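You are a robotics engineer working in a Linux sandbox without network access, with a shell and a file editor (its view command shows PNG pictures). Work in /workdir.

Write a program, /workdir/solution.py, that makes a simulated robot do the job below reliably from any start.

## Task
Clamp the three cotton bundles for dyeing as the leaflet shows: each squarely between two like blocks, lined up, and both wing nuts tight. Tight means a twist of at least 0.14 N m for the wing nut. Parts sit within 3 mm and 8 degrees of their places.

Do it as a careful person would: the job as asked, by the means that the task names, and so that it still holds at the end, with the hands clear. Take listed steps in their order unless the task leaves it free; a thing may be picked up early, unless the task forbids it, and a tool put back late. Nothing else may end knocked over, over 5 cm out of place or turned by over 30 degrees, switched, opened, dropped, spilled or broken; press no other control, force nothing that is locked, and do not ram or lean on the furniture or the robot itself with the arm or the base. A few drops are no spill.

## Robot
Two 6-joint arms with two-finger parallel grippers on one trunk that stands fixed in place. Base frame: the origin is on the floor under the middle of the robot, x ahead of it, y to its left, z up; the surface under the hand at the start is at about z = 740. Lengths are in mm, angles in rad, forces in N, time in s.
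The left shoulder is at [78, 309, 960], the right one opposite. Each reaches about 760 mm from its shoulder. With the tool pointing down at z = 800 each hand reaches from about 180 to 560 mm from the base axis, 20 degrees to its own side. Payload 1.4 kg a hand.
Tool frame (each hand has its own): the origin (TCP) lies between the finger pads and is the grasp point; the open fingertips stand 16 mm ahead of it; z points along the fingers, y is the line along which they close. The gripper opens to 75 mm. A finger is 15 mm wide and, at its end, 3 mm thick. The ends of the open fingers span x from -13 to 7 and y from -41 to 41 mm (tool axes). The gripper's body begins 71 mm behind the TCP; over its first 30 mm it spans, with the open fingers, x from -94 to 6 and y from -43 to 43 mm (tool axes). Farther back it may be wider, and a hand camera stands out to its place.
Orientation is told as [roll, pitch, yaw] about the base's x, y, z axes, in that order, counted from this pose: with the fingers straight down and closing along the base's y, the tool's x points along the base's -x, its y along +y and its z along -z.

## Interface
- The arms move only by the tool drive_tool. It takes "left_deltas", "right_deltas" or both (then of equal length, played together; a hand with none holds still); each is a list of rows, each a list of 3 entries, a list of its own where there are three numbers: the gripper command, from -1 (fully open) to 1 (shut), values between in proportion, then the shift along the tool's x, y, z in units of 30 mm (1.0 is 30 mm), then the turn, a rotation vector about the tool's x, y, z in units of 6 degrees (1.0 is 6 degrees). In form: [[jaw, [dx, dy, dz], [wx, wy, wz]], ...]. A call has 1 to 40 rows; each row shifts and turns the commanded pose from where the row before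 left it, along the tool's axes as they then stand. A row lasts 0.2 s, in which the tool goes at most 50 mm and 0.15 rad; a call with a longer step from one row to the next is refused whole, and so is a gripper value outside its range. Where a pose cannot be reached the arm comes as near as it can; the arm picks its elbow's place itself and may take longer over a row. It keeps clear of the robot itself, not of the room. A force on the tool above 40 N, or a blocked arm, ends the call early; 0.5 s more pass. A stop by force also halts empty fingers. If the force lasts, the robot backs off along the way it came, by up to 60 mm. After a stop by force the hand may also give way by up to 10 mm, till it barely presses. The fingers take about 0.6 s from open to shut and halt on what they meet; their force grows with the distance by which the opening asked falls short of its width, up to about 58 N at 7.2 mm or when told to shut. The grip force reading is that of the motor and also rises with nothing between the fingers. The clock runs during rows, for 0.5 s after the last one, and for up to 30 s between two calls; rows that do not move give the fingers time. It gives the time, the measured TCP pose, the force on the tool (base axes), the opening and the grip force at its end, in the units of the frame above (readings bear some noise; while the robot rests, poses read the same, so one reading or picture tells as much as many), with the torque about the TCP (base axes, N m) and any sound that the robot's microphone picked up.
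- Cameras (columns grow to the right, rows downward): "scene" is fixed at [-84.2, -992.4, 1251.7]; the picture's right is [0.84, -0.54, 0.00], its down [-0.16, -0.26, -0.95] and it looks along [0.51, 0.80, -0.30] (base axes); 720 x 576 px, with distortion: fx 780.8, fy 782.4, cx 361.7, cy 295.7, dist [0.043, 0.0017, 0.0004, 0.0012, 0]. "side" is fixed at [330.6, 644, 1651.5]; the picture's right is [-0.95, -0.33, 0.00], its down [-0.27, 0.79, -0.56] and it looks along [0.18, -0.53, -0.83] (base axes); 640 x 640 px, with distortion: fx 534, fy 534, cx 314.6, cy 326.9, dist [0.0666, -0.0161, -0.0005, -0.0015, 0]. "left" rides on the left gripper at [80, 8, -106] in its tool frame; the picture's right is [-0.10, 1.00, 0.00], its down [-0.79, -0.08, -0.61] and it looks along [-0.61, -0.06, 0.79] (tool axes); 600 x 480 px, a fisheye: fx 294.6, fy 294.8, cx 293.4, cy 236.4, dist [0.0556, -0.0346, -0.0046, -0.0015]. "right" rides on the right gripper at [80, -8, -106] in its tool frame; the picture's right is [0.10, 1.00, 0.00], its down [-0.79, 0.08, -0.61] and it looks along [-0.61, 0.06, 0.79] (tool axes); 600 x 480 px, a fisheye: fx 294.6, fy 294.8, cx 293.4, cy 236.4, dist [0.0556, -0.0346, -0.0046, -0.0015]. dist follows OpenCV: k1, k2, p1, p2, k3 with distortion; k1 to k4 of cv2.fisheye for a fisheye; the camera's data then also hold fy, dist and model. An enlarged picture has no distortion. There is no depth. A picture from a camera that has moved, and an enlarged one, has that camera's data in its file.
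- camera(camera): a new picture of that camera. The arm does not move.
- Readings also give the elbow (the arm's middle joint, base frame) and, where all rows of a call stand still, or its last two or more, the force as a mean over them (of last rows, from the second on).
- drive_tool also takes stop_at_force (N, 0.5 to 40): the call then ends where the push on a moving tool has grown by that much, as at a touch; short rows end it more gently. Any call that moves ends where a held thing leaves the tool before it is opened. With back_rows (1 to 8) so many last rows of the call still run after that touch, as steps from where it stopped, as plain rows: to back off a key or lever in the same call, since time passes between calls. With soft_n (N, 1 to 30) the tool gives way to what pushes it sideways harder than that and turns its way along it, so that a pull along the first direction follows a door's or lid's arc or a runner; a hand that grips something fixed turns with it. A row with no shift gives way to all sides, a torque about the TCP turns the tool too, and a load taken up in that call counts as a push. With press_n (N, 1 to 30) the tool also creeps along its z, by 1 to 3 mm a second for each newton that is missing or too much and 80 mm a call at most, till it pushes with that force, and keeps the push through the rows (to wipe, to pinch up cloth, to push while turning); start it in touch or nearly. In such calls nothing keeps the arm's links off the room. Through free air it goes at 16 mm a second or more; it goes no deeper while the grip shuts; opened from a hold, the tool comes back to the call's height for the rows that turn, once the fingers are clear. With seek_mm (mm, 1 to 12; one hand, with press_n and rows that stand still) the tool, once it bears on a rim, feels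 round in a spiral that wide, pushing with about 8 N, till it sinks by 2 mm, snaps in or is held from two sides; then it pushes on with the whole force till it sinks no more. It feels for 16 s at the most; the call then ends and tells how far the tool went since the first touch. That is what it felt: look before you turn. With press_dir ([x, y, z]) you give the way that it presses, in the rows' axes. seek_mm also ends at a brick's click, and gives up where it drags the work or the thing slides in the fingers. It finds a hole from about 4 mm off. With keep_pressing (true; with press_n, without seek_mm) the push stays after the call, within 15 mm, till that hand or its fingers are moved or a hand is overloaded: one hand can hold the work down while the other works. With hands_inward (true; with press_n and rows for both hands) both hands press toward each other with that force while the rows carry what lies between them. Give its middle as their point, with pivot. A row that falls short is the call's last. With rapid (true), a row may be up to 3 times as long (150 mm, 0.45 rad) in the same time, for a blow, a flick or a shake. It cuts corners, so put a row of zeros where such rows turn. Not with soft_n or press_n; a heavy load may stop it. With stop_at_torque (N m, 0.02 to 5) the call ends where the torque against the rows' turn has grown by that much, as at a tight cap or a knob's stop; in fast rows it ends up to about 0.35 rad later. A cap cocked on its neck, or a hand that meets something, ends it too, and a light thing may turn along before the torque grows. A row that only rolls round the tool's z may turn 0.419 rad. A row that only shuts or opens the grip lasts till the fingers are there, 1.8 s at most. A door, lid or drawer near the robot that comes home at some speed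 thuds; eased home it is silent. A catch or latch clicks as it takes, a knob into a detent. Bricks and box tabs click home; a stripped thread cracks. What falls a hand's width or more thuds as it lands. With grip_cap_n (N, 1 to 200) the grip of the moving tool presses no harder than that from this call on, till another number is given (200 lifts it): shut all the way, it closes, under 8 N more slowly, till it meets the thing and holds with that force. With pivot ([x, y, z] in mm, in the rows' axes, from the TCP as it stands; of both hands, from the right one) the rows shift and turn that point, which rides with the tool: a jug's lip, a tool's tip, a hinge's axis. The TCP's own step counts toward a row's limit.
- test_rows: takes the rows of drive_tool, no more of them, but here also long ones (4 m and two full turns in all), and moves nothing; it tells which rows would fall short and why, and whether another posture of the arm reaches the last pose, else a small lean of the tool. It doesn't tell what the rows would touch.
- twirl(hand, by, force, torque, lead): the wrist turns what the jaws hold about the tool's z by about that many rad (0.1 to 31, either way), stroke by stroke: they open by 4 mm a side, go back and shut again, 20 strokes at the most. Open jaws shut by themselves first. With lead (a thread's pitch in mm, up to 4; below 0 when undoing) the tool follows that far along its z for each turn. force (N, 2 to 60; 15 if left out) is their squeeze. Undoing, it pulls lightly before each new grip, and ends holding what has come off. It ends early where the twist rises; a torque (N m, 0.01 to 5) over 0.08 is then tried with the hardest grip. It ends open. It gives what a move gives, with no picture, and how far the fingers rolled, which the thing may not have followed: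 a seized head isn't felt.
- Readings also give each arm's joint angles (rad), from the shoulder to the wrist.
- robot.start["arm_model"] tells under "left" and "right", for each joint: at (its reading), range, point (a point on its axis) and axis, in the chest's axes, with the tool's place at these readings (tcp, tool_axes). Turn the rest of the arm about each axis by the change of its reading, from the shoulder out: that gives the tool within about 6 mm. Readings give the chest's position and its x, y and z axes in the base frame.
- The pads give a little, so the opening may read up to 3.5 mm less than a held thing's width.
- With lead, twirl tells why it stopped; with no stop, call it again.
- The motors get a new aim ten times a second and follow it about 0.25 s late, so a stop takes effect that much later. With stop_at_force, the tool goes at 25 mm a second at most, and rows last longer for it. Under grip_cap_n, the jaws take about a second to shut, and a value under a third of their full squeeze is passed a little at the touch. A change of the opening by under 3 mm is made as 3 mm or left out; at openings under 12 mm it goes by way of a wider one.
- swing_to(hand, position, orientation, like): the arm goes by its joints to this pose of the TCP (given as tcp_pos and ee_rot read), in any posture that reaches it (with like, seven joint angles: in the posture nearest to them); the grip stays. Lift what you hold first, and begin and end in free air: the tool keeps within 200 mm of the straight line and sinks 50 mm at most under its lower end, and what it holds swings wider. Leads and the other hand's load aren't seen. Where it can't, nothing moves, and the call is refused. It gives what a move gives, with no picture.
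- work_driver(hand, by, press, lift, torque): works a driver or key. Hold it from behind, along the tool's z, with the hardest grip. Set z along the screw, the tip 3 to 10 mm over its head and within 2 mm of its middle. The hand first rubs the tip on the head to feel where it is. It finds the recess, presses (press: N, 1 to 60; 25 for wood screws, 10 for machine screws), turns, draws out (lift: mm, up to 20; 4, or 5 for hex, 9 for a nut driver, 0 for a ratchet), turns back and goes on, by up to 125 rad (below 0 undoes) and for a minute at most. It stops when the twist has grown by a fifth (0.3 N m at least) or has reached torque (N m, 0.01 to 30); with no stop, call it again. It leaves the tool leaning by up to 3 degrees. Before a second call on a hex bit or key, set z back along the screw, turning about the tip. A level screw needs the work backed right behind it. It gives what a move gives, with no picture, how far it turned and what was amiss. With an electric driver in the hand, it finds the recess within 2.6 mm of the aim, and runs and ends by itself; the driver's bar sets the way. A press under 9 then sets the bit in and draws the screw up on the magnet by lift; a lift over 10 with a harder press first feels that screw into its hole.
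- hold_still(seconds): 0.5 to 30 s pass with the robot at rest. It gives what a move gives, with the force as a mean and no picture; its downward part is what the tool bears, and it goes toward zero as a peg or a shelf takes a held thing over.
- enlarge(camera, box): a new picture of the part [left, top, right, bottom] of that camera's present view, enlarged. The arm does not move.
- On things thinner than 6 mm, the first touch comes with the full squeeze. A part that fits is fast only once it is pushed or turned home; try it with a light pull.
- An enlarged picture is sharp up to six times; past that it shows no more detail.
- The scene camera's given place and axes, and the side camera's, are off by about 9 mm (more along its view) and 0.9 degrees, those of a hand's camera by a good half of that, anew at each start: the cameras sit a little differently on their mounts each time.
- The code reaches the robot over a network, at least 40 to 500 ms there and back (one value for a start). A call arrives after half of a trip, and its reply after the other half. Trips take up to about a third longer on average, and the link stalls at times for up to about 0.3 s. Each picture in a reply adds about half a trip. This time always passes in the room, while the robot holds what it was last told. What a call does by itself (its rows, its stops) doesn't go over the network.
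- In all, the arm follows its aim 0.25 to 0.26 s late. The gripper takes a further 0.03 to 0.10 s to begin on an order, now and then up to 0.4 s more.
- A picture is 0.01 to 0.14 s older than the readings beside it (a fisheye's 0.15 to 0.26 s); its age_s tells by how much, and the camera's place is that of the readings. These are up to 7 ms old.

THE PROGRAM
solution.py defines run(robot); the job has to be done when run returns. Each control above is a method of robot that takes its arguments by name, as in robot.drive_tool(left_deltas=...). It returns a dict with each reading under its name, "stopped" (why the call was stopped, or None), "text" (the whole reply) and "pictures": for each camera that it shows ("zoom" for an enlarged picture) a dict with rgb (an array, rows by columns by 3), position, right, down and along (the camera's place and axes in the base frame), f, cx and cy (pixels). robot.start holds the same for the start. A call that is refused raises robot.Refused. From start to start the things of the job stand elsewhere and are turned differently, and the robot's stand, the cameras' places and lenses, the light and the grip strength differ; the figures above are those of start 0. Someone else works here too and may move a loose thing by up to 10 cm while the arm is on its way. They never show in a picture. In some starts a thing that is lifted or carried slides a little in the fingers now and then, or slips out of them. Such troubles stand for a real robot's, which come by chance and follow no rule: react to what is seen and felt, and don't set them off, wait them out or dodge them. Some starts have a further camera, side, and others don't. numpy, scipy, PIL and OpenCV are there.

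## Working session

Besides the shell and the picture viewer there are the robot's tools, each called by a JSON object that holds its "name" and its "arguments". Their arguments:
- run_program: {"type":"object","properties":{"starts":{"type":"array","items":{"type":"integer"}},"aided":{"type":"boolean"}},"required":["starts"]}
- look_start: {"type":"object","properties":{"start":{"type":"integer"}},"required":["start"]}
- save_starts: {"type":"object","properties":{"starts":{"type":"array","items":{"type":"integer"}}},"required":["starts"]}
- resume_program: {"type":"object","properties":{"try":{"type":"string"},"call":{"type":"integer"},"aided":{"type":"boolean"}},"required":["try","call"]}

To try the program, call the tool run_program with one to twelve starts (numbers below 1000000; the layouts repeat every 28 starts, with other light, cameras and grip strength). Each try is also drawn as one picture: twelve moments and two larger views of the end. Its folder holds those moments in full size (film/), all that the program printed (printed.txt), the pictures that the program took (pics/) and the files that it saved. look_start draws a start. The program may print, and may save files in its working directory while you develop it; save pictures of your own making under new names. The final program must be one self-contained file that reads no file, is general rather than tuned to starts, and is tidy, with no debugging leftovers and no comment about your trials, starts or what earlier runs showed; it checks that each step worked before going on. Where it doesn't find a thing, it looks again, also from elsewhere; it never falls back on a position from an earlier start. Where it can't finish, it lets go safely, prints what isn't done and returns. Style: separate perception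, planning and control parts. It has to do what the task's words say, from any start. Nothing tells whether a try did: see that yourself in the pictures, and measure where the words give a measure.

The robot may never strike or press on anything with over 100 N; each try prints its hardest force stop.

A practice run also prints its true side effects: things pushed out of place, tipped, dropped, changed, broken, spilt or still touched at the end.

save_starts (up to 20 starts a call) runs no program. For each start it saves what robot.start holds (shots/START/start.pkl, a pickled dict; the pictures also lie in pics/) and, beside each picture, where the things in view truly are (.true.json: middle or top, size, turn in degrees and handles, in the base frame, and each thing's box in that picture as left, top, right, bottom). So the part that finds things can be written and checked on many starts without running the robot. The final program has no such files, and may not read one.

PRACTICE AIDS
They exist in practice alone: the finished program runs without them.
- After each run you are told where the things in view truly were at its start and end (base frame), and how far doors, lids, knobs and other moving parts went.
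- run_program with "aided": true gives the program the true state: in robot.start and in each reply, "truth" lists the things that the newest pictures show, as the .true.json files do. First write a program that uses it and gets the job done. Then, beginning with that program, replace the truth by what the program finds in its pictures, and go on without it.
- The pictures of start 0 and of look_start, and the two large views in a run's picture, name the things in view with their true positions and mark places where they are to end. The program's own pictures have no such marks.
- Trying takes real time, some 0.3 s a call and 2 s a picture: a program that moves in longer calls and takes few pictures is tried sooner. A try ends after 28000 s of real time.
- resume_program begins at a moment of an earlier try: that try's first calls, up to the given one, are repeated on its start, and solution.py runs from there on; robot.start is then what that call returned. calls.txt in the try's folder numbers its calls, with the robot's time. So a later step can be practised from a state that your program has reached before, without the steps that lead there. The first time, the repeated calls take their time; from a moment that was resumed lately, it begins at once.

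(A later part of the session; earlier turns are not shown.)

```bash
cd /workdir && cat dev/tail.py && cat dev/build.py && cat dev/rock.py && cat dev/walk.py && cat dev/t_creep.py
```

```text
# ---------------------------------------------------------------- development only
import pickle as _pickle, time as _time, traceback as _tb
np.set_printoptions(precision=1, suppress=True, linewidth=200)
_LOG = open('log.txt', 'w'); _FITS = []; _TRUTHS = []; _ST = dict(call=0, truth=None, t=0)
def log(*a): print('[%d %.0fs]' % (_ST['call'], _ST['t']), *a, file=_LOG, flush=True)
def _fmt(t): return '(%.1f %.1f %.1f|%.1f %.1f %.1f)' % (*t[:3], *(t[3:] / DEG))
def _abs(p): return '(%.1f %.1f %.1f yaw %.1f tilt %.1f)' % (*p[:3, 3], yaw_of(p) / DEG, tilt_of(p) / DEG)
class _Proxy:
    def __init__(s, robot): s._r = robot; s.start = robot.start; s.Refused = robot.Refused
    def __getattr__(s, name):
        def call(**k):
            _ST['call'] += 1
            try: r = getattr(s._r, name)(**k)
            except Exception as e: log('REFUSED', name, e); raise
            if r.get('truth'): _ST['truth'] = r['truth']
            if 'time' in r: _ST['t'] = r['time']
            if name not in ('camera', 'enlarge'):
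                h = 'left' if 'left_deltas' in k or k.get('hand') == 'left' else 'right'
                o = {a: b for a, b in k.items() if 'deltas' not in a}
                log(name, h, len(k.get(h + '_deltas', [])), o or '', r.get(h + '_tcp_pos'), 'F', r.get(h + '_mean force') or r.get(h + '_force'), 'T', r.get(h + '_wrist_torque'), 'w', r.get(h + '_grip_width'), r.get(h + '_gripper_force'), 'J', ' '.join('%.2f' % x for x in r.get(h + '_joint angles') or r.get(h + '_joint_angles') or []), r['stopped'] or '',
                    *[l for l in r['text'].split('\n') if (':' not in l[:26] and 'joints allow' not in l) or 'sound' in l.lower() or 'heard' in l.lower()][:3])
            return r
        return call
def _true(part):
    T = _ST['truth']
    if not T: return None
    if isinstance(T, dict): T = T['things']
    c = [t for t in T if part.shape.name in t['name'].split()]
    if not c: return None
    t = min(c, key=lambda t: length(np.array(t['centre']) - part.position - (0, 0, part.shape.height / 2)))
    z = t['foot_top_z'][0] if not t.get('tilt') or part.shape is BASE else t['centre'][2] - part.shape.height / 2
    return level_pose(*(np.array(t['centre']) - 6.25 * ('triangle' in t['name']) * heading((t['yaw'] + 90) * DEG))[:2], z, t['yaw'] * DEG), t.get('tilt', 0)
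def _err(job, part):
    t = _true(part)
    if t is None: return ''
    d = part.position - t[0][:3, 3]; out = 'err %s %.1f' % (d, wrap(yaw_of(part.pose) - yaw_of(t[0]), part.shape.symmetry) / DEG)
    b = _true(job.base)
    if b is not None and part is not job.base and part.holder is not None:
        a = inverse(job.base.pose) @ part.pose; c = inverse(b[0]) @ t[0]
        out = 'onbase est %s true %s %s' % (_abs(a), _abs(c), t[1])
    return out
_match = match
def match(view, shape, expected, doubt):
    fit = _match(view, shape, expected, doubt)
    nm = lambda s: s.name if s.name != 'finger' else round(np.abs(s.corners[:, 1]).min() * 2)
    _FITS.append(dict(call=getattr(view, 'call', 0), shape=nm(shape), expected=expected, doubt=doubt, screens=[(nm(s), p, m) for s, p, m in view.screens], place=fit.place, support=fit.support, shown=fit.shown))
    return fit
def _wrap(cls, name, after):
    f = getattr(cls, name)
    def g(self, *a, **k):
        r = f(self, *a, **k); after(self, r, *a); return r
    setattr(cls, name, g)
_wrap(Scene, '_view', lambda s, v, *a: setattr(v, 'call', _ST['call']))
def _m(tag):
    def after(s, ok, view, part, *a):
        f = _FITS[-1]
        log(' ', tag, '#%d' % (len(_FITS) - 1), part.shape.name, s.parts.index(part), 'OK' if ok else 'FAIL', 'sup %.2f shown %.2f d %.0f' % (f['support'], f['shown'], length(f['place'][:3, 3])), _fmt(twist_between(f['expected'], f['place'])), _err(s, part) if ok else '')
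    return after
_wrap(Scene, 'measure', _m('measure')); _wrap(Scene, '_adopt', _m('adopt'))
_wrap(Scene, 'calibrate_camera', lambda s, ok, arm: log('calibrate', arm.calibrated, '%.2f' % max(f['support'] for f in _FITS[-7:]), _fmt(twist_between(np.eye(4), arm.mount.value))))
def _state(job):
    s = job.scene; H = [None, s.base] + s.arms
    return dict(cov=s.estimate.covariance.copy(), values=[u.value for u in s.estimate.unknowns], parts=[(H.index(p.holder), p.found) for p in s.parts], table=s.table_outline, depth=s.table_depth,
                arms=[(a.read, a.lens, a.opening, job.hands[a].jaw) for a in s.arms], slots=[s.parts.index(x.part) if x.part else None for x in getattr(job, 'slots', [])],
                lenses={a.name: {k: v for k, v in job.scene.robot.start['pictures'][a.name].items() if k != 'rgb'} for a in s.arms}, call=_ST['call'])
def _restore(job, st):
    s = job.scene; H = [None, s.base] + s.arms
    s.estimate.covariance[:] = st['cov']; s.table_outline = st['table']; s.table_depth = st.get('depth', 660)
    for u, v in zip(s.estimate.unknowns, st['values']): u.value = v
    for p, (h, f) in zip(s.parts, st['parts']): p.holder, p.found = H[h], f
    for a, (r, l, o, j) in zip(s.arms, st['arms']): a.read, a.lens, a.opening, job.hands[a].jaw = r, l, o, j
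    for x, i in zip(getattr(job, 'slots', []), st['slots']):
        x.part = None if i is None else s.parts[i]
        if x.part:
            x.part.settled = x.shape is not NUT
            if x.is_pocket: x.part.local.reset(x.shape.turned_like(x.place, x.part.local.value), SEATED)
def checkpoint(job, tag):
    _pickle.dump(_state(job), open('state_%04d.pkl' % _ST['call'], 'wb')); log('CHECKPOINT', tag)
def report(job):
    for a in job.scene.arms: log(a.name, 'errors', a.errors.value[:12] / DEG, a.errors.value[12:])
    for i, p in enumerate(job.scene.parts): log(i, p.shape.name, _abs(p.pose) if p.found else 'MISSING')
def _trace(name):
    if not hasattr(Job, name): return
    f = getattr(Job, name)
    def g(self, *a, **k):
        d = lambda x: '%s%d' % (x.shape.name, self.scene.parts.index(x)) if isinstance(x, Part) else getattr(x, 'label', None) or (x.arm.name if hasattr(x, 'arm') else '')
        if name in ('fit_bar', 'start_nut', 'tighten'): verdict(self, self.scene.robot, False)
        if name in CHECKPOINTS: checkpoint(self, name + ' ' + ' '.join(map(d, a)))
        else: log('>', name, *map(d, a))
        try: return f(self, *a, **k)
        except Trouble as e: log('TROUBLE in', name, e); raise
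    setattr(Job, name, g)
CHECKPOINTS = ['fill', 'slide_base', 'tighten', 'draw_in']
for _n in CHECKPOINTS + ['survey', 'review', 'supply', 'take', 'set_down', 'recover', 'bring', 'insert', 'start_nut', 'fit_bar']: _trace(_n)
def verdict(job, px, show=True):
    """True errors of the parts on the base, from the practice aid."""
    if not _ST['truth']: return
    T = px.camera(camera='scene').get('truth'); T = T['things'] if isinstance(T, dict) else T
    b = [t for t in T if 'base' in t['name'].split()][0]; B = level_pose(*b['centre'][:2], TABLE_Z, b['yaw'] * DEG)
    e = job.base.pose; dy = wrap(yaw_of(e) - yaw_of(B), math.pi)
    def centroid(t):
        c = np.array(t['centre'], float)
        return c - 6.25 * heading((t['yaw'] + 90) * DEG) if 'triangle' in t['name'] else c
    B = level_pose(*b['centre'][:2], TABLE_Z, yaw_of(e) - dy); out = []
    for s in job.slots:
        c = [(t, apply(inverse(B), centroid(t)) - s.place[:3, 3] - (0, 0, s.shape.height / 2)) for t in T if s.shape.name in t['name'].split()]
        if not c or s.part is None: continue
        t, d = min(c, key=lambda o: length(o[1]))
        out.append('%s(%.0f %.0f|%.0f)' % (s.shape.name[:2], d[0], d[1], wrap(t['yaw'] * DEG - yaw_of(B), s.shape.symmetry) / DEG if s.shape is not NUT else t['centre'][2]))
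        if show: log('true', s.label, d, 'est', _fmt(twist_between(s.shape.turned_like(s.place, s.part.local.value), s.part.local.value)))
    log('VERDICT', *out); _TRUTHS.append((_ST['call'], T)); _pickle.dump(_TRUTHS, open('truths.pkl', 'wb'))
    if show: print(*out)
RESUME = None; MAIN = None
def run(robot):
    px = _Proxy(robot); t0 = _time.process_time()
    if RESUME:
        st = _pickle.loads(__import__('base64').b64decode(RESUME)); _ST['call'] = st['call']
        px.start = dict(robot.start, pictures={k: dict(v, rgb=np.zeros((480, 600, 3))) for k, v in st['lenses'].items()})
    job = Job(px)
    if RESUME: _restore(job, st)
    try: MAIN(job) if MAIN else job.run()
    except Exception: log(_tb.format_exc()); print(_tb.format_exc().strip().split("\n")[-1])
    report(job); checkpoint(job, 'end')
    try: verdict(job, px)
    except Exception: log(_tb.format_exc())
    _pickle.dump(_FITS, open('fits.pkl', 'wb'))
    print('calls', _ST['call'], 'sim', _ST['t'], 'cpu %.0f' % (_time.process_time() - t0), 'missing', [p.shape.name for p in job.scene.parts if not p.found])
"""build.py [final] [main=FILE] [resume=STATE.pkl]"""
import glob,sys,base64,os
d=os.path.dirname(os.path.abspath(__file__)); a=dict((x.split('=')+[1])[:2] for x in sys.argv[1:])
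s=''.join(open(f).read() for f in sorted(glob.glob(d+'/p[0-9]_*.py')))
import re
s=re.sub(r'\n{4,}','\n\n\n',s)
if 'final' in a:
    s=re.sub(r'(?m)^ +log\(.*\n','',s); assert not re.search(r'\b(_fmt|_abs|_err|log)\(',s.replace('math.log(',''))
if 'final' not in a:
    s+=open(d+'/tail.py').read()
    if 'resume' in a: s+='RESUME = %r\n'%base64.b64encode(open(a['resume'],'rb').read()).decode()
    if 'main' in a: s+=open(a['main']).read()+'\nMAIN = main\n'
compile(s,'solution.py','exec'); open(d+'/../solution.py','w').write(s); print(len(s.split('\n')),'lines')
from fitview import *
import re
for run in sorted(sum([glob.glob(f'/workdir/runs/{r}*') for r in sys.argv[1:]],[])):
    TT=pickle.load(open(run+'/truths.pkl','rb'))
    if len(TT)<6: continue
    L=open(run+'/log.txt').read().split('\n')
    def offs(T):
        g=lambda n:[t for t in T if n in t['name'].split()]
        b=g('base')[0]; R=rotation((0,0,-b['yaw']*DEG))
        cen=lambda t:np.array(t['centre'],float)-6.25*('triangle' in t['name'])*heading((t['yaw']+90)*DEG)
        return np.mean([(R@(cen(max(g(n),key=lambda t:t['centre'][2]))-cen(min(g(n),key=lambda t:t['centre'][2]))))[:2] for n in('round','square','triangle')],0),R
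    out=[]
    for (c0,T0),(c1,T1) in zip(TT[-3:-1],TT[-2:]):
        Ts=[];Fs=[];G=[]
        for l in L:
            m=re.match(r'\[(\d+) .*drive_tool (\w+) (\d+) (\S+ \S+)?.*F \[(.*?)\] T \[(.*?)\]',l)
            if m and c0<int(m[1])<c1:
                if 'stop_at_torque' in l and int(m[3])>20: Ts.append(eval(m[6])); Fs.append(eval(m[5])); arm=m[2]
                if 'grip_cap' in l: G.append(eval(m[6]))
        (a,R),(b,_)=offs(T0),offs(T1)
        Tm=R@np.mean(Ts,0)
        out.append('%s Tend(%5.2f %5.2f) |T|%.2f |Tgrip|%.2f Fz %4.1f creep(%4.1f %4.1f)'%(arm[0],Tm[0],Tm[1],np.linalg.norm(np.array(Ts)[:,:2],axis=1).mean(),np.linalg.norm(np.array(G)[:,:2],axis=1).mean(),np.mean(Fs,0)[2],*(b-a)))
    print(os.path.basename(run),' | '.join(out))
"""walk.py RUN: upper block minus lower block / bar minus base, in the base's axes, averaged over groups of truths"""
from fitview import *
run=folder(sys.argv[1]); TT=pickle.load(open(run+'/truths.pkl','rb')); rows=[]
for c,T in TT:
    g=lambda n:[t for t in T if n in t['name'].split()]
    b=g('base')[0]; R=rotation((0,0,-b['yaw']*DEG)); row=[c]
    cen=lambda t:np.array(t['centre'],float)-6.25*('triangle' in t['name'])*heading((t['yaw']+90)*DEG)
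    for n in('round','square','triangle'):
        ts=sorted(g(n),key=lambda t:t['centre'][2]); row+=list((R@(cen(ts[-1])-cen(ts[0])))[:2]) if len(ts)==2 else [np.nan]*2
    row+=list((R@(cen(g('bar')[0])-cen(b)))[:2]); tri=sorted(g('triangle'),key=lambda t:t['centre'][2]); row+=list((R@(cen(tri[0])-cen(b)))[:2]-(76,-4))
    row+=[t['centre'][2] for t in g('nut')][:2]+[np.nan]*(2-len(g('nut'))); rows.append(row)
rows=np.array(rows); n=int(sys.argv[2]) if sys.argv[2:] else 6
import warnings; warnings.simplefilter('ignore')
for k in range(0,len(rows),n): print(np.nanmean(rows[k:k+n],0).round(1))
import glob,pickle,sys,os,numpy as np
D=np.pi/180
def rel(T):
    b=[t for t in T if 'base' in t['name'].split()][0]; a=b['yaw']*D; o={}
    N=sorted([t for t in T if 'nut' in t['name'] and t['centre'][2]>800],key=lambda t:(np.array(t['centre'])-b['centre'])[:2]@(np.cos(a),np.sin(a)))
    if len(N)<2: return None
    d=np.array(N[1]['centre'])-N[0]['centre']; a=np.arctan2(d[1],d[0]); m=(np.array(N[1]['centre'])+N[0]['centre']+b['centre'])/3
    c,s=np.cos(a),np.sin(a)
    for t in T:
        p=np.array(t['centre'],float)-m; n=t['name']
        if 'triangle' in n: p[:2]-=6.25*np.array([np.cos((t['yaw']+90)*D),np.sin((t['yaw']+90)*D)])
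        v=np.array([c*p[0]+s*p[1],-s*p[0]+c*p[1]])
        if abs(v[0])>100 or abs(v[1])>30 or not 770<t['centre'][2]<800 or t is b: continue
        k=round(v[0]/76); o[('b' if 'bundle' in n else 'u',k)]=v-(76*k,-4*('triangle' in n))
    return o,m,a
rows=[]
for r in sorted(glob.glob('/workdir/runs/0*/truths.pkl')):
    if r.split('/')[-2]<sys.argv[1]: continue
    R=[(c,rel(T)) for c,T in pickle.load(open(r,'rb'))]; R=[(c,x) for c,x in R if x]
    if len(R)<3: continue
    (c0,(a,m0,a0)),(c1,(b,m1,a1)),(c2,(e,m2,a2))=R[0],R[-2],R[-1]
    f=lambda p,q:max((np.hypot(*(q[k]-p[k])),k) for k in p if k in q)
    w=max(np.hypot(*v) for v in e.values()); rows.append((f(a,b)[0],f(b,e)[0],f(a,e)[0],w))
    if f(a,e)[0]>float(sys.argv[2]): print(r.split('/')[-2],'calls',c0,c1,c2,'creep1 %.1f%s creep2 %.1f%s'%(*f(a,b),*f(b,e)),'total',(e[f(a,e)[1]]-a[f(a,e)[1]]).round(1),'end worst %.1f'%w,'base',m0[:2].round(),round(a0/D),(m1-m0)[:2].round(),(m2-m1)[:2].round())
rows=np.array(rows); print(len(rows),np.percentile(rows,[50,75,90,97,100],axis=0).round(1))
```

```bash
cd /workdir && cat dev/p0_geometry.py dev/p1_shapes.py
```

```text
"""Clamp three cotton bundles between like resist blocks, as the dye clamp's leaflet shows.

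The file has five parts: geometry, shapes of the parts, perception, planning and control,
and the job itself.  Lengths are in mm, angles in rad; a pose is a 4 x 4 matrix.
"""
import contextlib
import functools
import itertools
import math
from dataclasses import dataclass, field

import cv2
import numpy as np
from scipy.ndimage import gaussian_filter1d
from scipy.spatial import ConvexHull
from scipy.spatial.transform import Rotation

# ======================================================================================
# Geometry
# ======================================================================================

TABLE_Z = 740.0
DEG = math.pi / 180
FINGERS_DOWN = np.diag([-1.0, 1.0, -1.0])


def rotation(vector):
    return cv2.Rodrigues(np.asarray(vector, float))[0]


def rotation_vector(matrix):
    return Rotation.from_matrix(matrix).as_rotvec()


def pose(rot=None, position=(0, 0, 0)):
    out = np.eye(4)
    if rot is not None:
        out[:3, :3] = rot
    out[:3, 3] = position
    return out


def shift(x=0.0, y=0.0, z=0.0):
    return pose(None, (x, y, z))


def turn(x=0.0, y=0.0, z=0.0):
    return pose(rotation((x, y, z)))


def level_pose(x, y, z, yaw):
    return pose(rotation((0, 0, yaw)), (x, y, z))


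def tool_pose(position, yaw, pitch=0.0):
    """The tool heading along yaw, its fingers raised forward from straight down by pitch."""
    return pose(rotation((0, 0, yaw)) @ rotation((0, -pitch, 0)) @ FINGERS_DOWN, position)


def inverse(t):
    return pose(t[:3, :3].T, -t[:3, :3].T @ t[:3, 3])


def apply(t, points):
    return np.asarray(points, float) @ t[:3, :3].T + t[:3, 3]


def twist_pose(twist):
    return pose(rotation(twist[3:]), twist[:3])


def twist_between(a, b):
    """The shift and turn, in a's axes, that lead from pose a to pose b."""
    step = inverse(a) @ b
    return np.r_[step[:3, 3], rotation_vector(step[:3, :3])]


def adjoint(t):
    """The matrix that takes a twist in the axes of pose t to the axes in which t is given."""
    out = np.zeros((6, 6))
    out[:3, :3] = out[3:, 3:] = t[:3, :3]
    out[:3, 3:] = np.cross(t[:3, 3], t[:3, :3].T).T
    return out


def blend(a, b, share):
    return a @ twist_pose(twist_between(a, b) * share)


def yaw_of(t):
    return math.atan2(t[1, 0], t[0, 0])


def tilt_of(t):
    return math.acos(min(1.0, abs(t[2, 2])))


def flat_on_table(t):
    return level_pose(*t[:2, 3], TABLE_Z, yaw_of(t))


def wrap(angle, period=2 * math.pi):
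    return (angle + period / 2) % period - period / 2


def heading(yaw):
    return np.array([math.cos(yaw), math.sin(yaw), 0.0])


def length(vector):
    return float(np.linalg.norm(vector))


def nearest(points, others):
    return float(np.linalg.norm(points[:, None] - others, axis=2).min())


def unit(vectors):
    return vectors / (np.linalg.norm(vectors, axis=-1, keepdims=True) + 1e-12)



# ======================================================================================
# Shapes
# ======================================================================================

class Solid:
    """A convex body with sample points along its edges; a bevel takes so much off the sharp ones."""

    def __init__(self, vertices, spacing=2.5, bevel=0.0):
        self.vertices = np.asarray(vertices, float)
        hull = ConvexHull(self.vertices)
        self.planes = np.unique(hull.equations.round(5), axis=0)
        points, tangents, normals = [], [], []
        for face, (corners, neighbours) in enumerate(zip(hull.simplices, hull.neighbors)):
            for k, other in enumerate(neighbours):
                pair = hull.equations[[face, other], :3]
                if other < face or pair[0] @ pair[1] > 0.99999:
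                    continue
                a, b = self.vertices[np.delete(corners, k)]
                count = max(1, round(length(b - a) / spacing))
                points += [a + (b - a) * (i + 0.5) / count for i in range(count)]
                tangents += [unit(b - a)] * count
                normals += [pair] * count
        self.points, self.tangents, self.normals = map(np.array, (points, tangents, normals))
        self.sharp = (self.normals[:, 0] * self.normals[:, 1]).sum(1) < 0.75
        self.points -= bevel * unit(self.normals.sum(1)) * self.sharp[:, None]

    def keep_edges(self, kept):
        self.points, self.tangents, self.normals, self.sharp = (
            rows[kept] for rows in (self.points, self.tangents, self.normals, self.sharp))

    def distance(self, points):
        """About how far the points lie outside; negative inside."""
        return (points @ self.planes[:, :3].T + self.planes[:, 3]).max(-1)

    def hides(self, eye, points, margin):
        """Which of the lines of sight from the eye to the points pass through the body."""
        at_eye = self.planes[:, :3] @ eye + self.planes[:, 3] - margin
        slope = (points - eye) @ self.planes[:, :3].T
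        cross = -at_eye / np.where(np.abs(slope) < 1e-9, 1e-9, slope)
        enter = np.where(slope < 0, cross, 0).max(1)
        leave = np.where(slope >= 0, cross, 1).min(1)
        return enter < np.minimum(leave, 1)


def polygon(corners, radius, centre=(0, 0), phase=0.0):
    angles = phase + np.arange(corners) * 2 * math.pi / corners
    return np.c_[np.cos(angles), np.sin(angles)] * radius + centre


def circle(radius, centre=(0, 0), corners=32):
    return polygon(corners, radius * (1 + 4 / corners ** 2), centre)


def rectangle(x, y, centre=(0, 0)):
    return np.array([(x, y), (-x, y), (-x, -y), (x, -y)]) / 2 + centre


def triangle(side, centre=(0, 0)):
    return polygon(3, side / math.sqrt(3), centre, math.pi / 2)


def loft(lower, bottom, upper, top, spacing=2.5, bevel=0.0):
    return Solid([(*corner, bottom) for corner in lower] + [(*corner, top) for corner in upper], spacing, bevel)


def prism(outline, bottom, top, spacing=2.5, bevel=0.0):
    return loft(outline, bottom, outline, top, spacing, bevel)


def rim(outline, z, spacing=2.5):
    """Rows of point and tangent along the rim of a recess in an upper face."""
    solid = prism(outline, z - 5, z, spacing)
    return np.c_[solid.points, solid.tangents][solid.points[:, 2] > z - 1e-6]


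@dataclass(eq=False)
class Shape:
    """A kind of thing.  A part's origin is the middle of its underside."""
    name: str
    solids: list
    symmetry: float = 2 * math.pi        # the least turn about z that leaves it alike
    rims: list = field(default_factory=list)
    rods: list = field(default_factory=list)        # upright steel: x, y, bottom, top, radius
    coloured: int = 1                    # so many of the solids have the thing's own colour
    outline_only: bool = False           # the edges between its own faces cannot be made out

    def __post_init__(self):
        self.bodies = self.solids + [prism(circle(r, (x, y), 8), bottom, top) for x, y, bottom, top, r in self.rods]
        self.corners = np.vstack([body.vertices for body in self.bodies])
        self.points = np.vstack([body.points for body in self.bodies])
        self.height = float(self.corners[:, 2].max())
        self.radius = float(np.linalg.norm(self.corners[:, :2], axis=1).max())

    def edges(self, eye):
        """Rows for the edges seen from the eye: point, tangent, way out of the outline, rod's radius."""
        rows = [np.c_[points, np.zeros((len(points), 4))] for points in self.rims]
        for index, solid in enumerate(self.solids):
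            facing = np.einsum('nk,nfk->nf', unit(eye - solid.points), solid.normals)
            outline = (facing > 0).sum(1) == 1
            outward = solid.normals.sum(1) * outline[:, None] * (index < self.coloured)
            seen = outline | (solid.sharp & (facing.min(1) > 0.08) & (not self.outline_only))
            rows.append(np.c_[solid.points, solid.tangents, outward, np.zeros(len(seen))][seen])
        rows = np.vstack(rows)
        if len(self.bodies) > 1:
            rows = rows[~self.hides(eye, rows[:, :3])]
        rods = [(x, y, z, 0, 0, 1, 0, 0, 0, r) for x, y, bottom, top, r in self.rods
                for z in np.arange(bottom + 5, top - 3, 2.0)]
        return np.vstack([rows, np.reshape(rods, (-1, 10))])

    def likenesses(self):
        """Turns about z that leave the shape alike; eighteen for a round one."""
        step = max(self.symmetry, math.pi / 9)
        return [turn(z=k * step) for k in range(round(2 * math.pi / step))]

    def turned_like(self, place, wanted):
        """The shape at this place, under the pose that is turned most nearly like the wanted one."""
        angle = yaw_of(inverse(place) @ wanted)
        return place @ turn(z=angle - wrap(angle, self.symmetry))

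    def hides(self, eye, points, margin=-0.2):
        return np.any([body.hides(eye, points, margin) for body in self.bodies], axis=0)

    def distance(self, points):
        return np.min([body.distance(points) for body in self.bodies], axis=0)


BOARD_TOP, POCKET_FLOOR, STUD_TOP = 16.0, 12.0, 87.5
STUDS = (-130.0, 130.0)
POCKETS = {'round': (-76.0, 0.0), 'square': (0.0, 0.0), 'triangle': (76.0, -4.0)}
WING = [(4.8, 1.15), (12.55, 4.8), (18.0, 11.6), (18.0, 14.6), (14.95, 19.35), (10.05, 18.6), (4.8, 7.85)]
BAR_TOP, HUB_TOP, THREAD_PITCH = 76.0, 10.0, 1.0


def stud_end(x):
    """What stands out of the bar."""
    shank = prism(circle(2.85, (x, 0), 20), BAR_TOP, STUD_TOP - 1.8, 1.2)
    shank.keep_edges(np.abs(shank.tangents[:, 2]) > 0.5)
    tip = loft(circle(2.85, (x, 0), 20), STUD_TOP - 1.8, circle(1.95, (x, 0), 20), STUD_TOP)
    tip.keep_edges(tip.points[:, 2] > STUD_TOP - 1.5)
    return [shank, tip]


BASE = Shape(
    'base',
    [prism(rectangle(300, 72), 1, BOARD_TOP, 4)] + stud_end(STUDS[0]) + stud_end(STUDS[1]),
    rims=[rim(circle(19.6, POCKETS['round']), BOARD_TOP),
          rim(rectangle(34.4, 34.4, POCKETS['square']), BOARD_TOP, 3),
          rim(triangle(45.6, POCKETS['triangle']), BOARD_TOP, 3)],
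    rods=[(x, 0, BOARD_TOP, BAR_TOP, 2.9) for x in STUDS])
BLOCKS = [Shape('round', [prism(circle(18.85, corners=48), 0, 16, bevel=0.3)], DEG),
          Shape('square', [prism(rectangle(33.6, 33.6), 0, 16, bevel=0.4)], math.pi / 2),
          Shape('triangle', [prism(triangle(43.3), 0, 16, bevel=0.5)], 2 * math.pi / 3)]
BUNDLE = Shape('bundle', [prism(rectangle(52, 52), 0, 20, bevel=0.5)], math.pi / 2, outline_only=True)
BAR = Shape('bar', [prism(rectangle(300, 40), 0, 12, 3, bevel=0.45)], math.pi,
            [rim(circle(3.7, (x, 0), 20), 12) for x in STUDS])
NUT = Shape(
    'nut',
    [loft(circle(9.5), 1.4, circle(8.85), 2.05, 1.8),
     loft(circle(6.4, corners=24), 2.1, circle(5.88, corners=24), HUB_TOP, 1.6)]
    + [Solid([(side * x, y, z) for x, z in WING for y in (-1.55, 1.55)], 1.6) for side in (-1, 1)],
    math.pi, [rim(circle(3.32), HUB_TOP)], coloured=0)

# Cuts through a finger in the tool's frame: z, back x, front x, thickness.
FINGER = [(16.0, -6.5, 6.5, 2.5), (-12.8, -31.8, 7.8, 6.3), (-51.0, -65.0, 9.0, 21.3)]
FINGER_ROOT = [(-12.8, -38.0, 7.8, 6.3), (-42.0, -96.0, 9.0, 20.0), (-70.0, -96.0, 9.0, 26.0)]
WIDEST_OPENING = 75
PALM = Shape('palm', [prism(rectangle(107, 130, (-42.5, 0)), -102, -58, 12)])
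WRIST_AND_CAMERA = [prism(rectangle(90, 80, (-44, 0)), -200, -102, 20),
                    prism(rectangle(30, 46, (86, 0)), -127, -94, 10)]


def finger_solids(opening, cuts, spacing):
    return [Solid([(x, side * (opening / 2 + y), z) for z, back, front, thickness in pair
                   for x in (back, front) for y in (0, thickness)], spacing)
            for side in (-1, 1) for pair in zip(cuts, cuts[1:])]


@functools.lru_cache(maxsize=None)
def finger_shape(opening):
    """Both fingers as the hand's camera sees them, in the tool's frame."""
    solids = finger_solids(opening, FINGER, 2.5)
    for solid in solids:
        solid.keep_edges(np.abs(solid.points[:, 2] - FINGER[1][0]) > 0.1)
    return Shape('finger', solids, coloured=len(solids), outline_only=True)


@functools.lru_cache(maxsize=None)
def gripper_shape(opening):
    """The room that the whole hand takes, in the tool's frame."""
    fingers = finger_solids(opening, FINGER[:2], 7) + finger_solids(opening, FINGER_ROOT, 14)
    return Shape('gripper', fingers + PALM.solids + WRIST_AND_CAMERA)
```

```bash
cd /workdir && cat dev/p4_scene.py
```

```text
# ======================================================================================
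# Perception: looking with the hands' cameras
# ======================================================================================

GOOD_SUPPORT = 0.5
FISHEYE_SIZE = np.array([600, 480])


class Scene:
    """All that is known of the arms, the table and the parts, and the ways to learn more."""

    def __init__(self, robot):
        self.robot = robot
        self.estimate = Estimate()
        self.arms = [Arm(name, self.estimate, robot.start) for name in ('left', 'right')]
        kinds = BLOCKS * 2 + [BUNDLE] * 3 + [BAR, BASE] + [NUT] * 2
        self.parts = [Part(shape, self.estimate) for shape in kinds]
        self.base, self.bar = (self.parts[kinds.index(shape)] for shape in (BASE, BAR))
        self.table_outline = np.zeros((0, 2), np.float32)
        self.table_depth = 0.0

    def standing(self, *but):
        """The parts whose places are known and that no hand holds."""
        holders = (None, self.base) if self.base.found else (None,)
        return [part for part in self.parts if part.found and part.holder in holders and part not in but]

    def on_table(self):
        return [part for part in self.standing() if part.holder is None]

    def room_on_table(self, point):
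        """How far a point lies inside the table's edge, and short of the leaflet that stands behind the parts."""
        inside = cv2.pointPolygonTest(self.table_outline, (float(point[0]), float(point[1])), True)
        return min(inside, self.table_depth - point[0])

    # ---------------------------------------------------------------- pictures

    def _view(self, arm, reply):
        view = View(next(iter(reply['pictures'].values())))
        view.arm = arm
        arm.note_pose(view.pose @ inverse(arm.lens))         # a joint may have crept since the last move
        return view

    def wide_view(self, arm):
        return self._view(arm, self.robot.camera(camera=arm.name))

    def close_view(self, arm, points, border):
        """An enlarged picture that holds the points in the room, with so many pixels about them."""
        uv = arm.fisheye.pixels(apply(inverse(arm.pose @ arm.camera_in_tool().value), points))
        half = np.clip(np.ptp(uv, axis=0).max() / 2 + border, 50, 160)
        middle = np.clip((uv.min(0) + uv.max(0)) / 2, half, FISHEYE_SIZE - half)
        box = [int(side) for side in (*(middle - half), *(middle + half))]
        return self._view(arm, self.robot.enlarge(camera=arm.name, box=box))

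    def _stage(self, view, part=None):
        """Give the view its present best pose, and as screens all that may hide the part."""
        tool = inverse(view.arm.camera_in_tool().value)
        view.pose = view.arm.pose @ inverse(tool)
        view.screens = [(finger_shape(round(view.arm.opening)), tool, 1.5), (PALM, tool, 2.0)]
        view.screens += [(gripper_shape(round(arm.opening)), inverse(view.pose) @ arm.pose, 3.0)
                         for arm in self.arms if arm is not view.arm]
        for other in self.parts:
            if part is not None and other.found and other is not part:
                margin = 1.5 if other.position[2] > part.position[2] + 3 else -0.5
                if part is self.base and other.settled and other.local.value[2, 3] < BOARD_TOP:
                    margin = 4.0
                view.screens.append((other.shape, inverse(view.pose) @ other.pose, margin))

    def _in_camera(self, view, part):
        if part.holder is view.arm:
            return view.arm.camera_in_tool().inverse() @ part.local.uncertain()
        return (view.arm.uncertain() @ view.arm.camera_in_tool()).inverse() @ part.uncertain()

    def _vagueness(self, view, part):
        """About how far the part may be from where the view is expected to show it."""
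        return math.sqrt(np.trace(self.estimate.doubt(self._in_camera(view, part))[:3, :3]))

    # ---------------------------------------------------------------- measuring

    def calibrate_camera(self, arm):
        """Learn from the open fingers where the camera sits on the hand."""
        view = self._view(arm, self.robot.enlarge(camera=arm.name, box=[170, 120, 430, 380]))
        expected = arm.camera_in_tool().inverse()
        view.screens = [(PALM, expected.value, 8.0)]
        fingers, doubt = finger_shape(WIDEST_OPENING), self.estimate.doubt(expected)
        fit = max((match(view, fingers, shift(z=depth) @ expected.value, doubt)
                   for depth in (0, -5, 5, -10, 10, -15, 15)), key=lambda fit: fit.support)
        arm.calibrated = fit.support > 0.7
        if arm.calibrated:
            self.estimate.absorb(expected, fit)

    def shown(self, view, part):
        """The share of the part's edges that the view should show."""
        self._stage(view, part)
        return project_edges(view, part.shape, inverse(view.pose) @ part.pose).shown

    def _fit(self, view, part, known=np.zeros((6, 6))):
        self._stage(view, part)
        expected = self._in_camera(view, part)
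        doubt = np.linalg.inv(np.linalg.inv(self.estimate.doubt(expected)) + known)
        fit = match(view, part.shape, expected.value, doubt)
        if fit.shown < 0.12 and part.shape.radius < 60:
            fit.support = 0.0
        elif part.holder is not view.arm and colour_match(view, part.shape, fit.place) < 0.35:
            fit.support -= 0.22          # glare can wash a colour out, so very clear edges still count
        return fit

    def measure(self, view, part):
        """Look for the part about where it is thought to be, and learn from it if it is there."""
        fit = self._fit(view, part)
        if fit.support < GOOD_SUPPORT:
            return False
        if self.estimate.weigh(self._in_camera(view, part), fit)[2] > 4.5:
            moved = self.base if part.settled else part
            moved.local.loosen(2 * moved.play())
            fit = max(self._fit(view, part), fit, key=lambda fit: fit.support)
        self.estimate.absorb(self._in_camera(view, part), fit)
        return True

    def _is_laden(self, part):
        return any(other.holder is part for other in self.parts)

    def _adopt(self, view, part, place):
        """Give the part the place of a patch, if its shape fits there."""
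        before, fits, guesses = part.pose, [], [place]
        laden = self._is_laden(part)
        if part is self.base:
            guesses.append(place @ turn(z=math.pi))
        if laden:
            guesses = [max(guesses, key=lambda guess: guess[:3, 0] @ before[:3, 0])]
        for guess in guesses:
            part.put(None, guess, ON_TABLE)
            sight = unit(apply(inverse(guess), view.pose[:3, 3]))
            known = np.diag([0, 0, 0, 0, 0, (3 * DEG) ** -2 if part.shape.radius > 60 else 0.0])
            known[:3, :3] = (np.eye(3) - np.outer(sight, sight)) / 4 ** 2
            fits.append(self._fit(view, part, known))
        fit = max(fits, key=lambda fit: fit.support)
        if fit.support < (0.6 if part.shape in (BASE, NUT) else 0.75) or fit.shown < (0.4 if laden else 0.7):
            part.put(None, before, ON_TABLE)
            return False
        part.put(None, flat_on_table(view.pose @ fit.place), ON_TABLE)
        self.estimate.absorb(self._in_camera(view, part), fit)
        part.found = True
        self.table_depth = max(self.table_depth, apply(part.pose, part.shape.corners)[:, 0].max() + 25)
        return True

    def _taken(self, view, point):
        """Whether a known part stands at this point of the table or hides it."""
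        for other in self.standing() + [part for part in self.parts if isinstance(part.holder, Arm)]:
            back = inverse(other.pose)
            if other.shape.hides(apply(back, view.pose[:3, 3]), apply(back, [point + (0, 0, 10)]), 7.0)[0]:
                return True
        return False

    def missing(self, *shapes):
        return [part for part in self.parts if not part.found and (part.shape in shapes or not shapes)]

    def _guesses(self, view, shape):
        """Places in the room at which the view may show a missing part of this shape."""
        if self.missing(shape):
            self._stage(view)
            yield from list(patches(view, shape))[:6]
        if self.missing(shape) and shape is not NUT:
            self._stage(view, self.missing(shape)[0])
            cover, place = best_cover(view, shape)
            if cover > (0.9 if shape.radius > 60 else 1.15):
                yield place

    def discover(self, view):
        """Search a wide view for the parts whose places are not known; for the base first, if it bears some."""
        base_first = self._is_laden(self.base) and not self.base.found
        for shape in [BASE] if base_first else BLOCKS + [BUNDLE, BASE, BAR, NUT]:
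            for place in self._guesses(view, shape):
                self._stage(view)
                point = place[:3, 3]
                clear = view.shows(apply(inverse(view.pose), [point]))[0] and not self._taken(view, point)
                if self.missing(shape) and clear and length(point - view.pose[:3, 3]) < 560:
                    part = min(self.missing(shape), key=lambda part: length(part.position - point))
                    closer = self.close_view(view.arm, [point + (0, 0, 10)], 50) if shape is NUT else view
                    self._adopt(closer, part, place)

    def _nearest_side(self, point):
        """How far the point lies outside the nearest part on the table, seen from above, and in which direction."""
        options = []
        for other in self.on_table():
            planes = other.shape.solids[0].planes
            sides = planes[np.abs(planes[:, 2]) < 0.9]
            outside = sides @ (*apply(inverse(other.pose), point), 1)
            options.append((outside.max(), other.pose[:3, :3] @ sides[outside.argmax(), :3]))
        return min(options, key=lambda option: option[0])

    def _askew_guesses(self, view, part):
        """Poses in the room at which the view may show a part that lies on another one or leans against it."""
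        for z in TABLE_Z + np.array([5, 25, 50]):
            self._stage(view, part)
            cover, place = best_cover(view, part.shape, z)
            middle = place[:3, 3] + (0, 0, 12)
            distance, outward = self._nearest_side(middle)
            if cover > 0.7 and distance < part.shape.radius + 5 and length(middle - view.pose[:3, 3]) < 450:
                for tilt in (0, 20 * DEG, 40 * DEG):
                    turned = rotation(tilt * np.cross((0, 0, 1), outward)) @ place[:3, :3]
                    yield pose(turned, middle) @ shift(z=-part.shape.height / 2)

    def _adopt_askew(self, view, part):
        """Search for a missing part that does not lie flat on the table; it is then reckoned with the base."""
        before, fits = part.pose, []
        for guess in self._askew_guesses(view, part):
            part.put(self.base, guess, ASKEW)
            fit = self._fit(view, part)
            foot = apply(view.pose, fit.place[:3, 3])
            if fit.shown > 0.8 and all(length(other.position - foot) > 14 for other in self.standing(self.base)):
                fits.append(fit)
        fit = max(fits, key=lambda fit: fit.support, default=None)
        part.found = fit is not None and fit.support > 0.8
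        if part.found:
            part.put(self.base, view.pose @ fit.place, ASKEW)
            self.estimate.absorb(self._in_camera(view, part), fit)
        else:
            part.put(None, before, ON_TABLE)
        log('  askew', part.shape.name, len(fits), fit and '%.2f' % fit.support, _abs(part.local.value), _err(self, part))

    def _note_table(self, view):
        self._stage(view)
        mask = cv2.erode((view.share('table') > 0.7).astype(np.uint8), np.ones((7, 7)))
        _, labels, stats, _ = cv2.connectedComponentsWithStats(mask)
        large = np.isin(labels, np.flatnonzero(stats[1:, cv2.CC_STAT_AREA] > 3000) + 1)
        ground = view.on_level(np.argwhere(large)[::7, ::-1], TABLE_Z)
        ground = ground[np.linalg.norm(ground - view.pose[:3, 3], axis=1) < 410, :2].astype(np.float32)
        if len(ground):
            self.table_outline = cv2.convexHull(np.vstack([self.table_outline, ground]))[:, 0]

    def measure_closely(self, arm, part):
        """Measure the part, and the settled ones under it, in one enlarged picture."""
        under = [other for other in self.standing(part)
                 if other.settled and length((other.position - part.position)[:2]) < 20]
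        view = self.close_view(arm, np.vstack([apply(each.pose, each.shape.corners) for each in [part] + under]), 14)
        for other in under:
            if self.shown(view, other) > 0.2:
                self.measure(view, other)
        return self.measure(view, part)

    def measure_afresh(self, arm, part):
        """Measure the part in a wide view, with more doubt of where it lies on its holder."""
        part.local.loosen(2 * part.play())
        return self.measure(self.wide_view(arm), part)

    def follow(self, arm, part):
        """Measure a part that may have shifted on its holder."""
        return self.measure_closely(arm, part) or self.measure_afresh(arm, part)

    def measure_ends(self, arm, bar):
        """Measure the base and the bar over it, in an enlarged picture of each end; tells whether the bar was seen."""
        box = np.array([(x, y, z) for x in (-30, 30) for y, z in ((-36, 0), (36, 0), (0, 130))])
        eye, seen = apply(arm.pose, arm.lens[:3, 3]), False
        for x in sorted(STUDS, key=lambda x: length(apply(self.base.pose, (x, 0, 0)) - eye)):
            view = self.close_view(arm, apply(self.base.pose, box + (x, 0, 0)), 6)
            view.depth_error = 0.02
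            self.measure(view, self.base)
            seen |= self.measure(view, bar)
        return seen

    def measure_clamp(self, arm):
        """Measure the base and the bar on it in a wide view."""
        view = self.wide_view(arm)
        return any([self.measure(view, part) for part in (self.bar, self.base)])

    def measure_stud(self, arm, nut):
        """Measure a nut, and the bar and the stud under it, in one enlarged picture."""
        x = math.copysign(STUDS[1], apply(inverse(self.base.pose), nut.position)[0])
        about = apply(self.base.pose, [(x + a, b, BAR_TOP) for a in (-22, 22) for b in (-22, 22)])
        view = self.close_view(arm, np.vstack([about, apply(nut.pose, NUT.corners)]), 4)
        bar_seen, _, nut_seen = (self.measure(view, part) for part in (self.bar, self.base, nut))
        return bar_seen and nut_seen

    def _soundest_first(self, view, parts):
        """The parts in the order in which to measure them.

        While the camera's pose is in doubt, a part that has been moved, or whose twin is taken for it,
        would mislead the estimate; so those go first that lie off their places as most others do.
        """
        if all(self._vagueness(view, part) > 7 for part in parts):
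            fits = {part: self._fit(view, part) for part in parts}
            offsets = {part: unit(fit.place[:3, 3]) - unit(self._in_camera(view, part).value[:3, 3])
                       for part, fit in fits.items() if fit.support > GOOD_SUPPORT}
            common = np.median([np.zeros(3), *offsets.values()], axis=0)
            return sorted(parts, key=lambda part: length(offsets.get(part, 1.0) - common))
        return sorted(parts, key=lambda part: length(part.position - view.arm.pose[:3, 3]) - part.shape.radius)

    def scan(self, arm):
        """Take a wide view: follow up the standing parts, note which are gone, find missing ones.

        Gives the parts that were seen.
        """
        def distance(part):
            return length(part.position - view.pose[:3, 3])

        view = self.wide_view(arm)
        shown = {part: self.shown(view, part) for part in self.standing() if part.holder is None or part.settled}
        in_view = [part for part in shown if shown[part] > (0.12 if part is self.base else 0.3)
                   and distance(part) < (260 if part.shape is NUT else 480)]
        seen = []
        for part in self._soundest_first(view, in_view):
            if part.settled and self._vagueness(view, part) > 12:
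                continue                 # it could be mistaken for its neighbour
            if self.measure(view, part):
                seen.append(part)
            elif shown[part] > 0.75 and distance(part) < 380 and part.shape is not NUT and not part.settled:
                part.found = False
        unknown = self.missing()
        self.discover(view)
        for part in self.missing(*BLOCKS, BUNDLE, BAR):
            if part.went_astray and seen and self.base.found:
                self._adopt_askew(view, part)
        seen += [part for part in unknown if part.found]
        if len(seen) > 1:
            self._note_table(view)
        return seen

    def forget(self):
        """Doubt what has been learnt of the arms, and where things stand on the table."""
        for arm in self.arms:
            arm.errors.loosen(0.5 * ARM_ERRORS)
        for part in self.on_table():
            if not self._is_laden(part):
                part.lose()
        self.base.local.loosen(5 * NUDGED)
```

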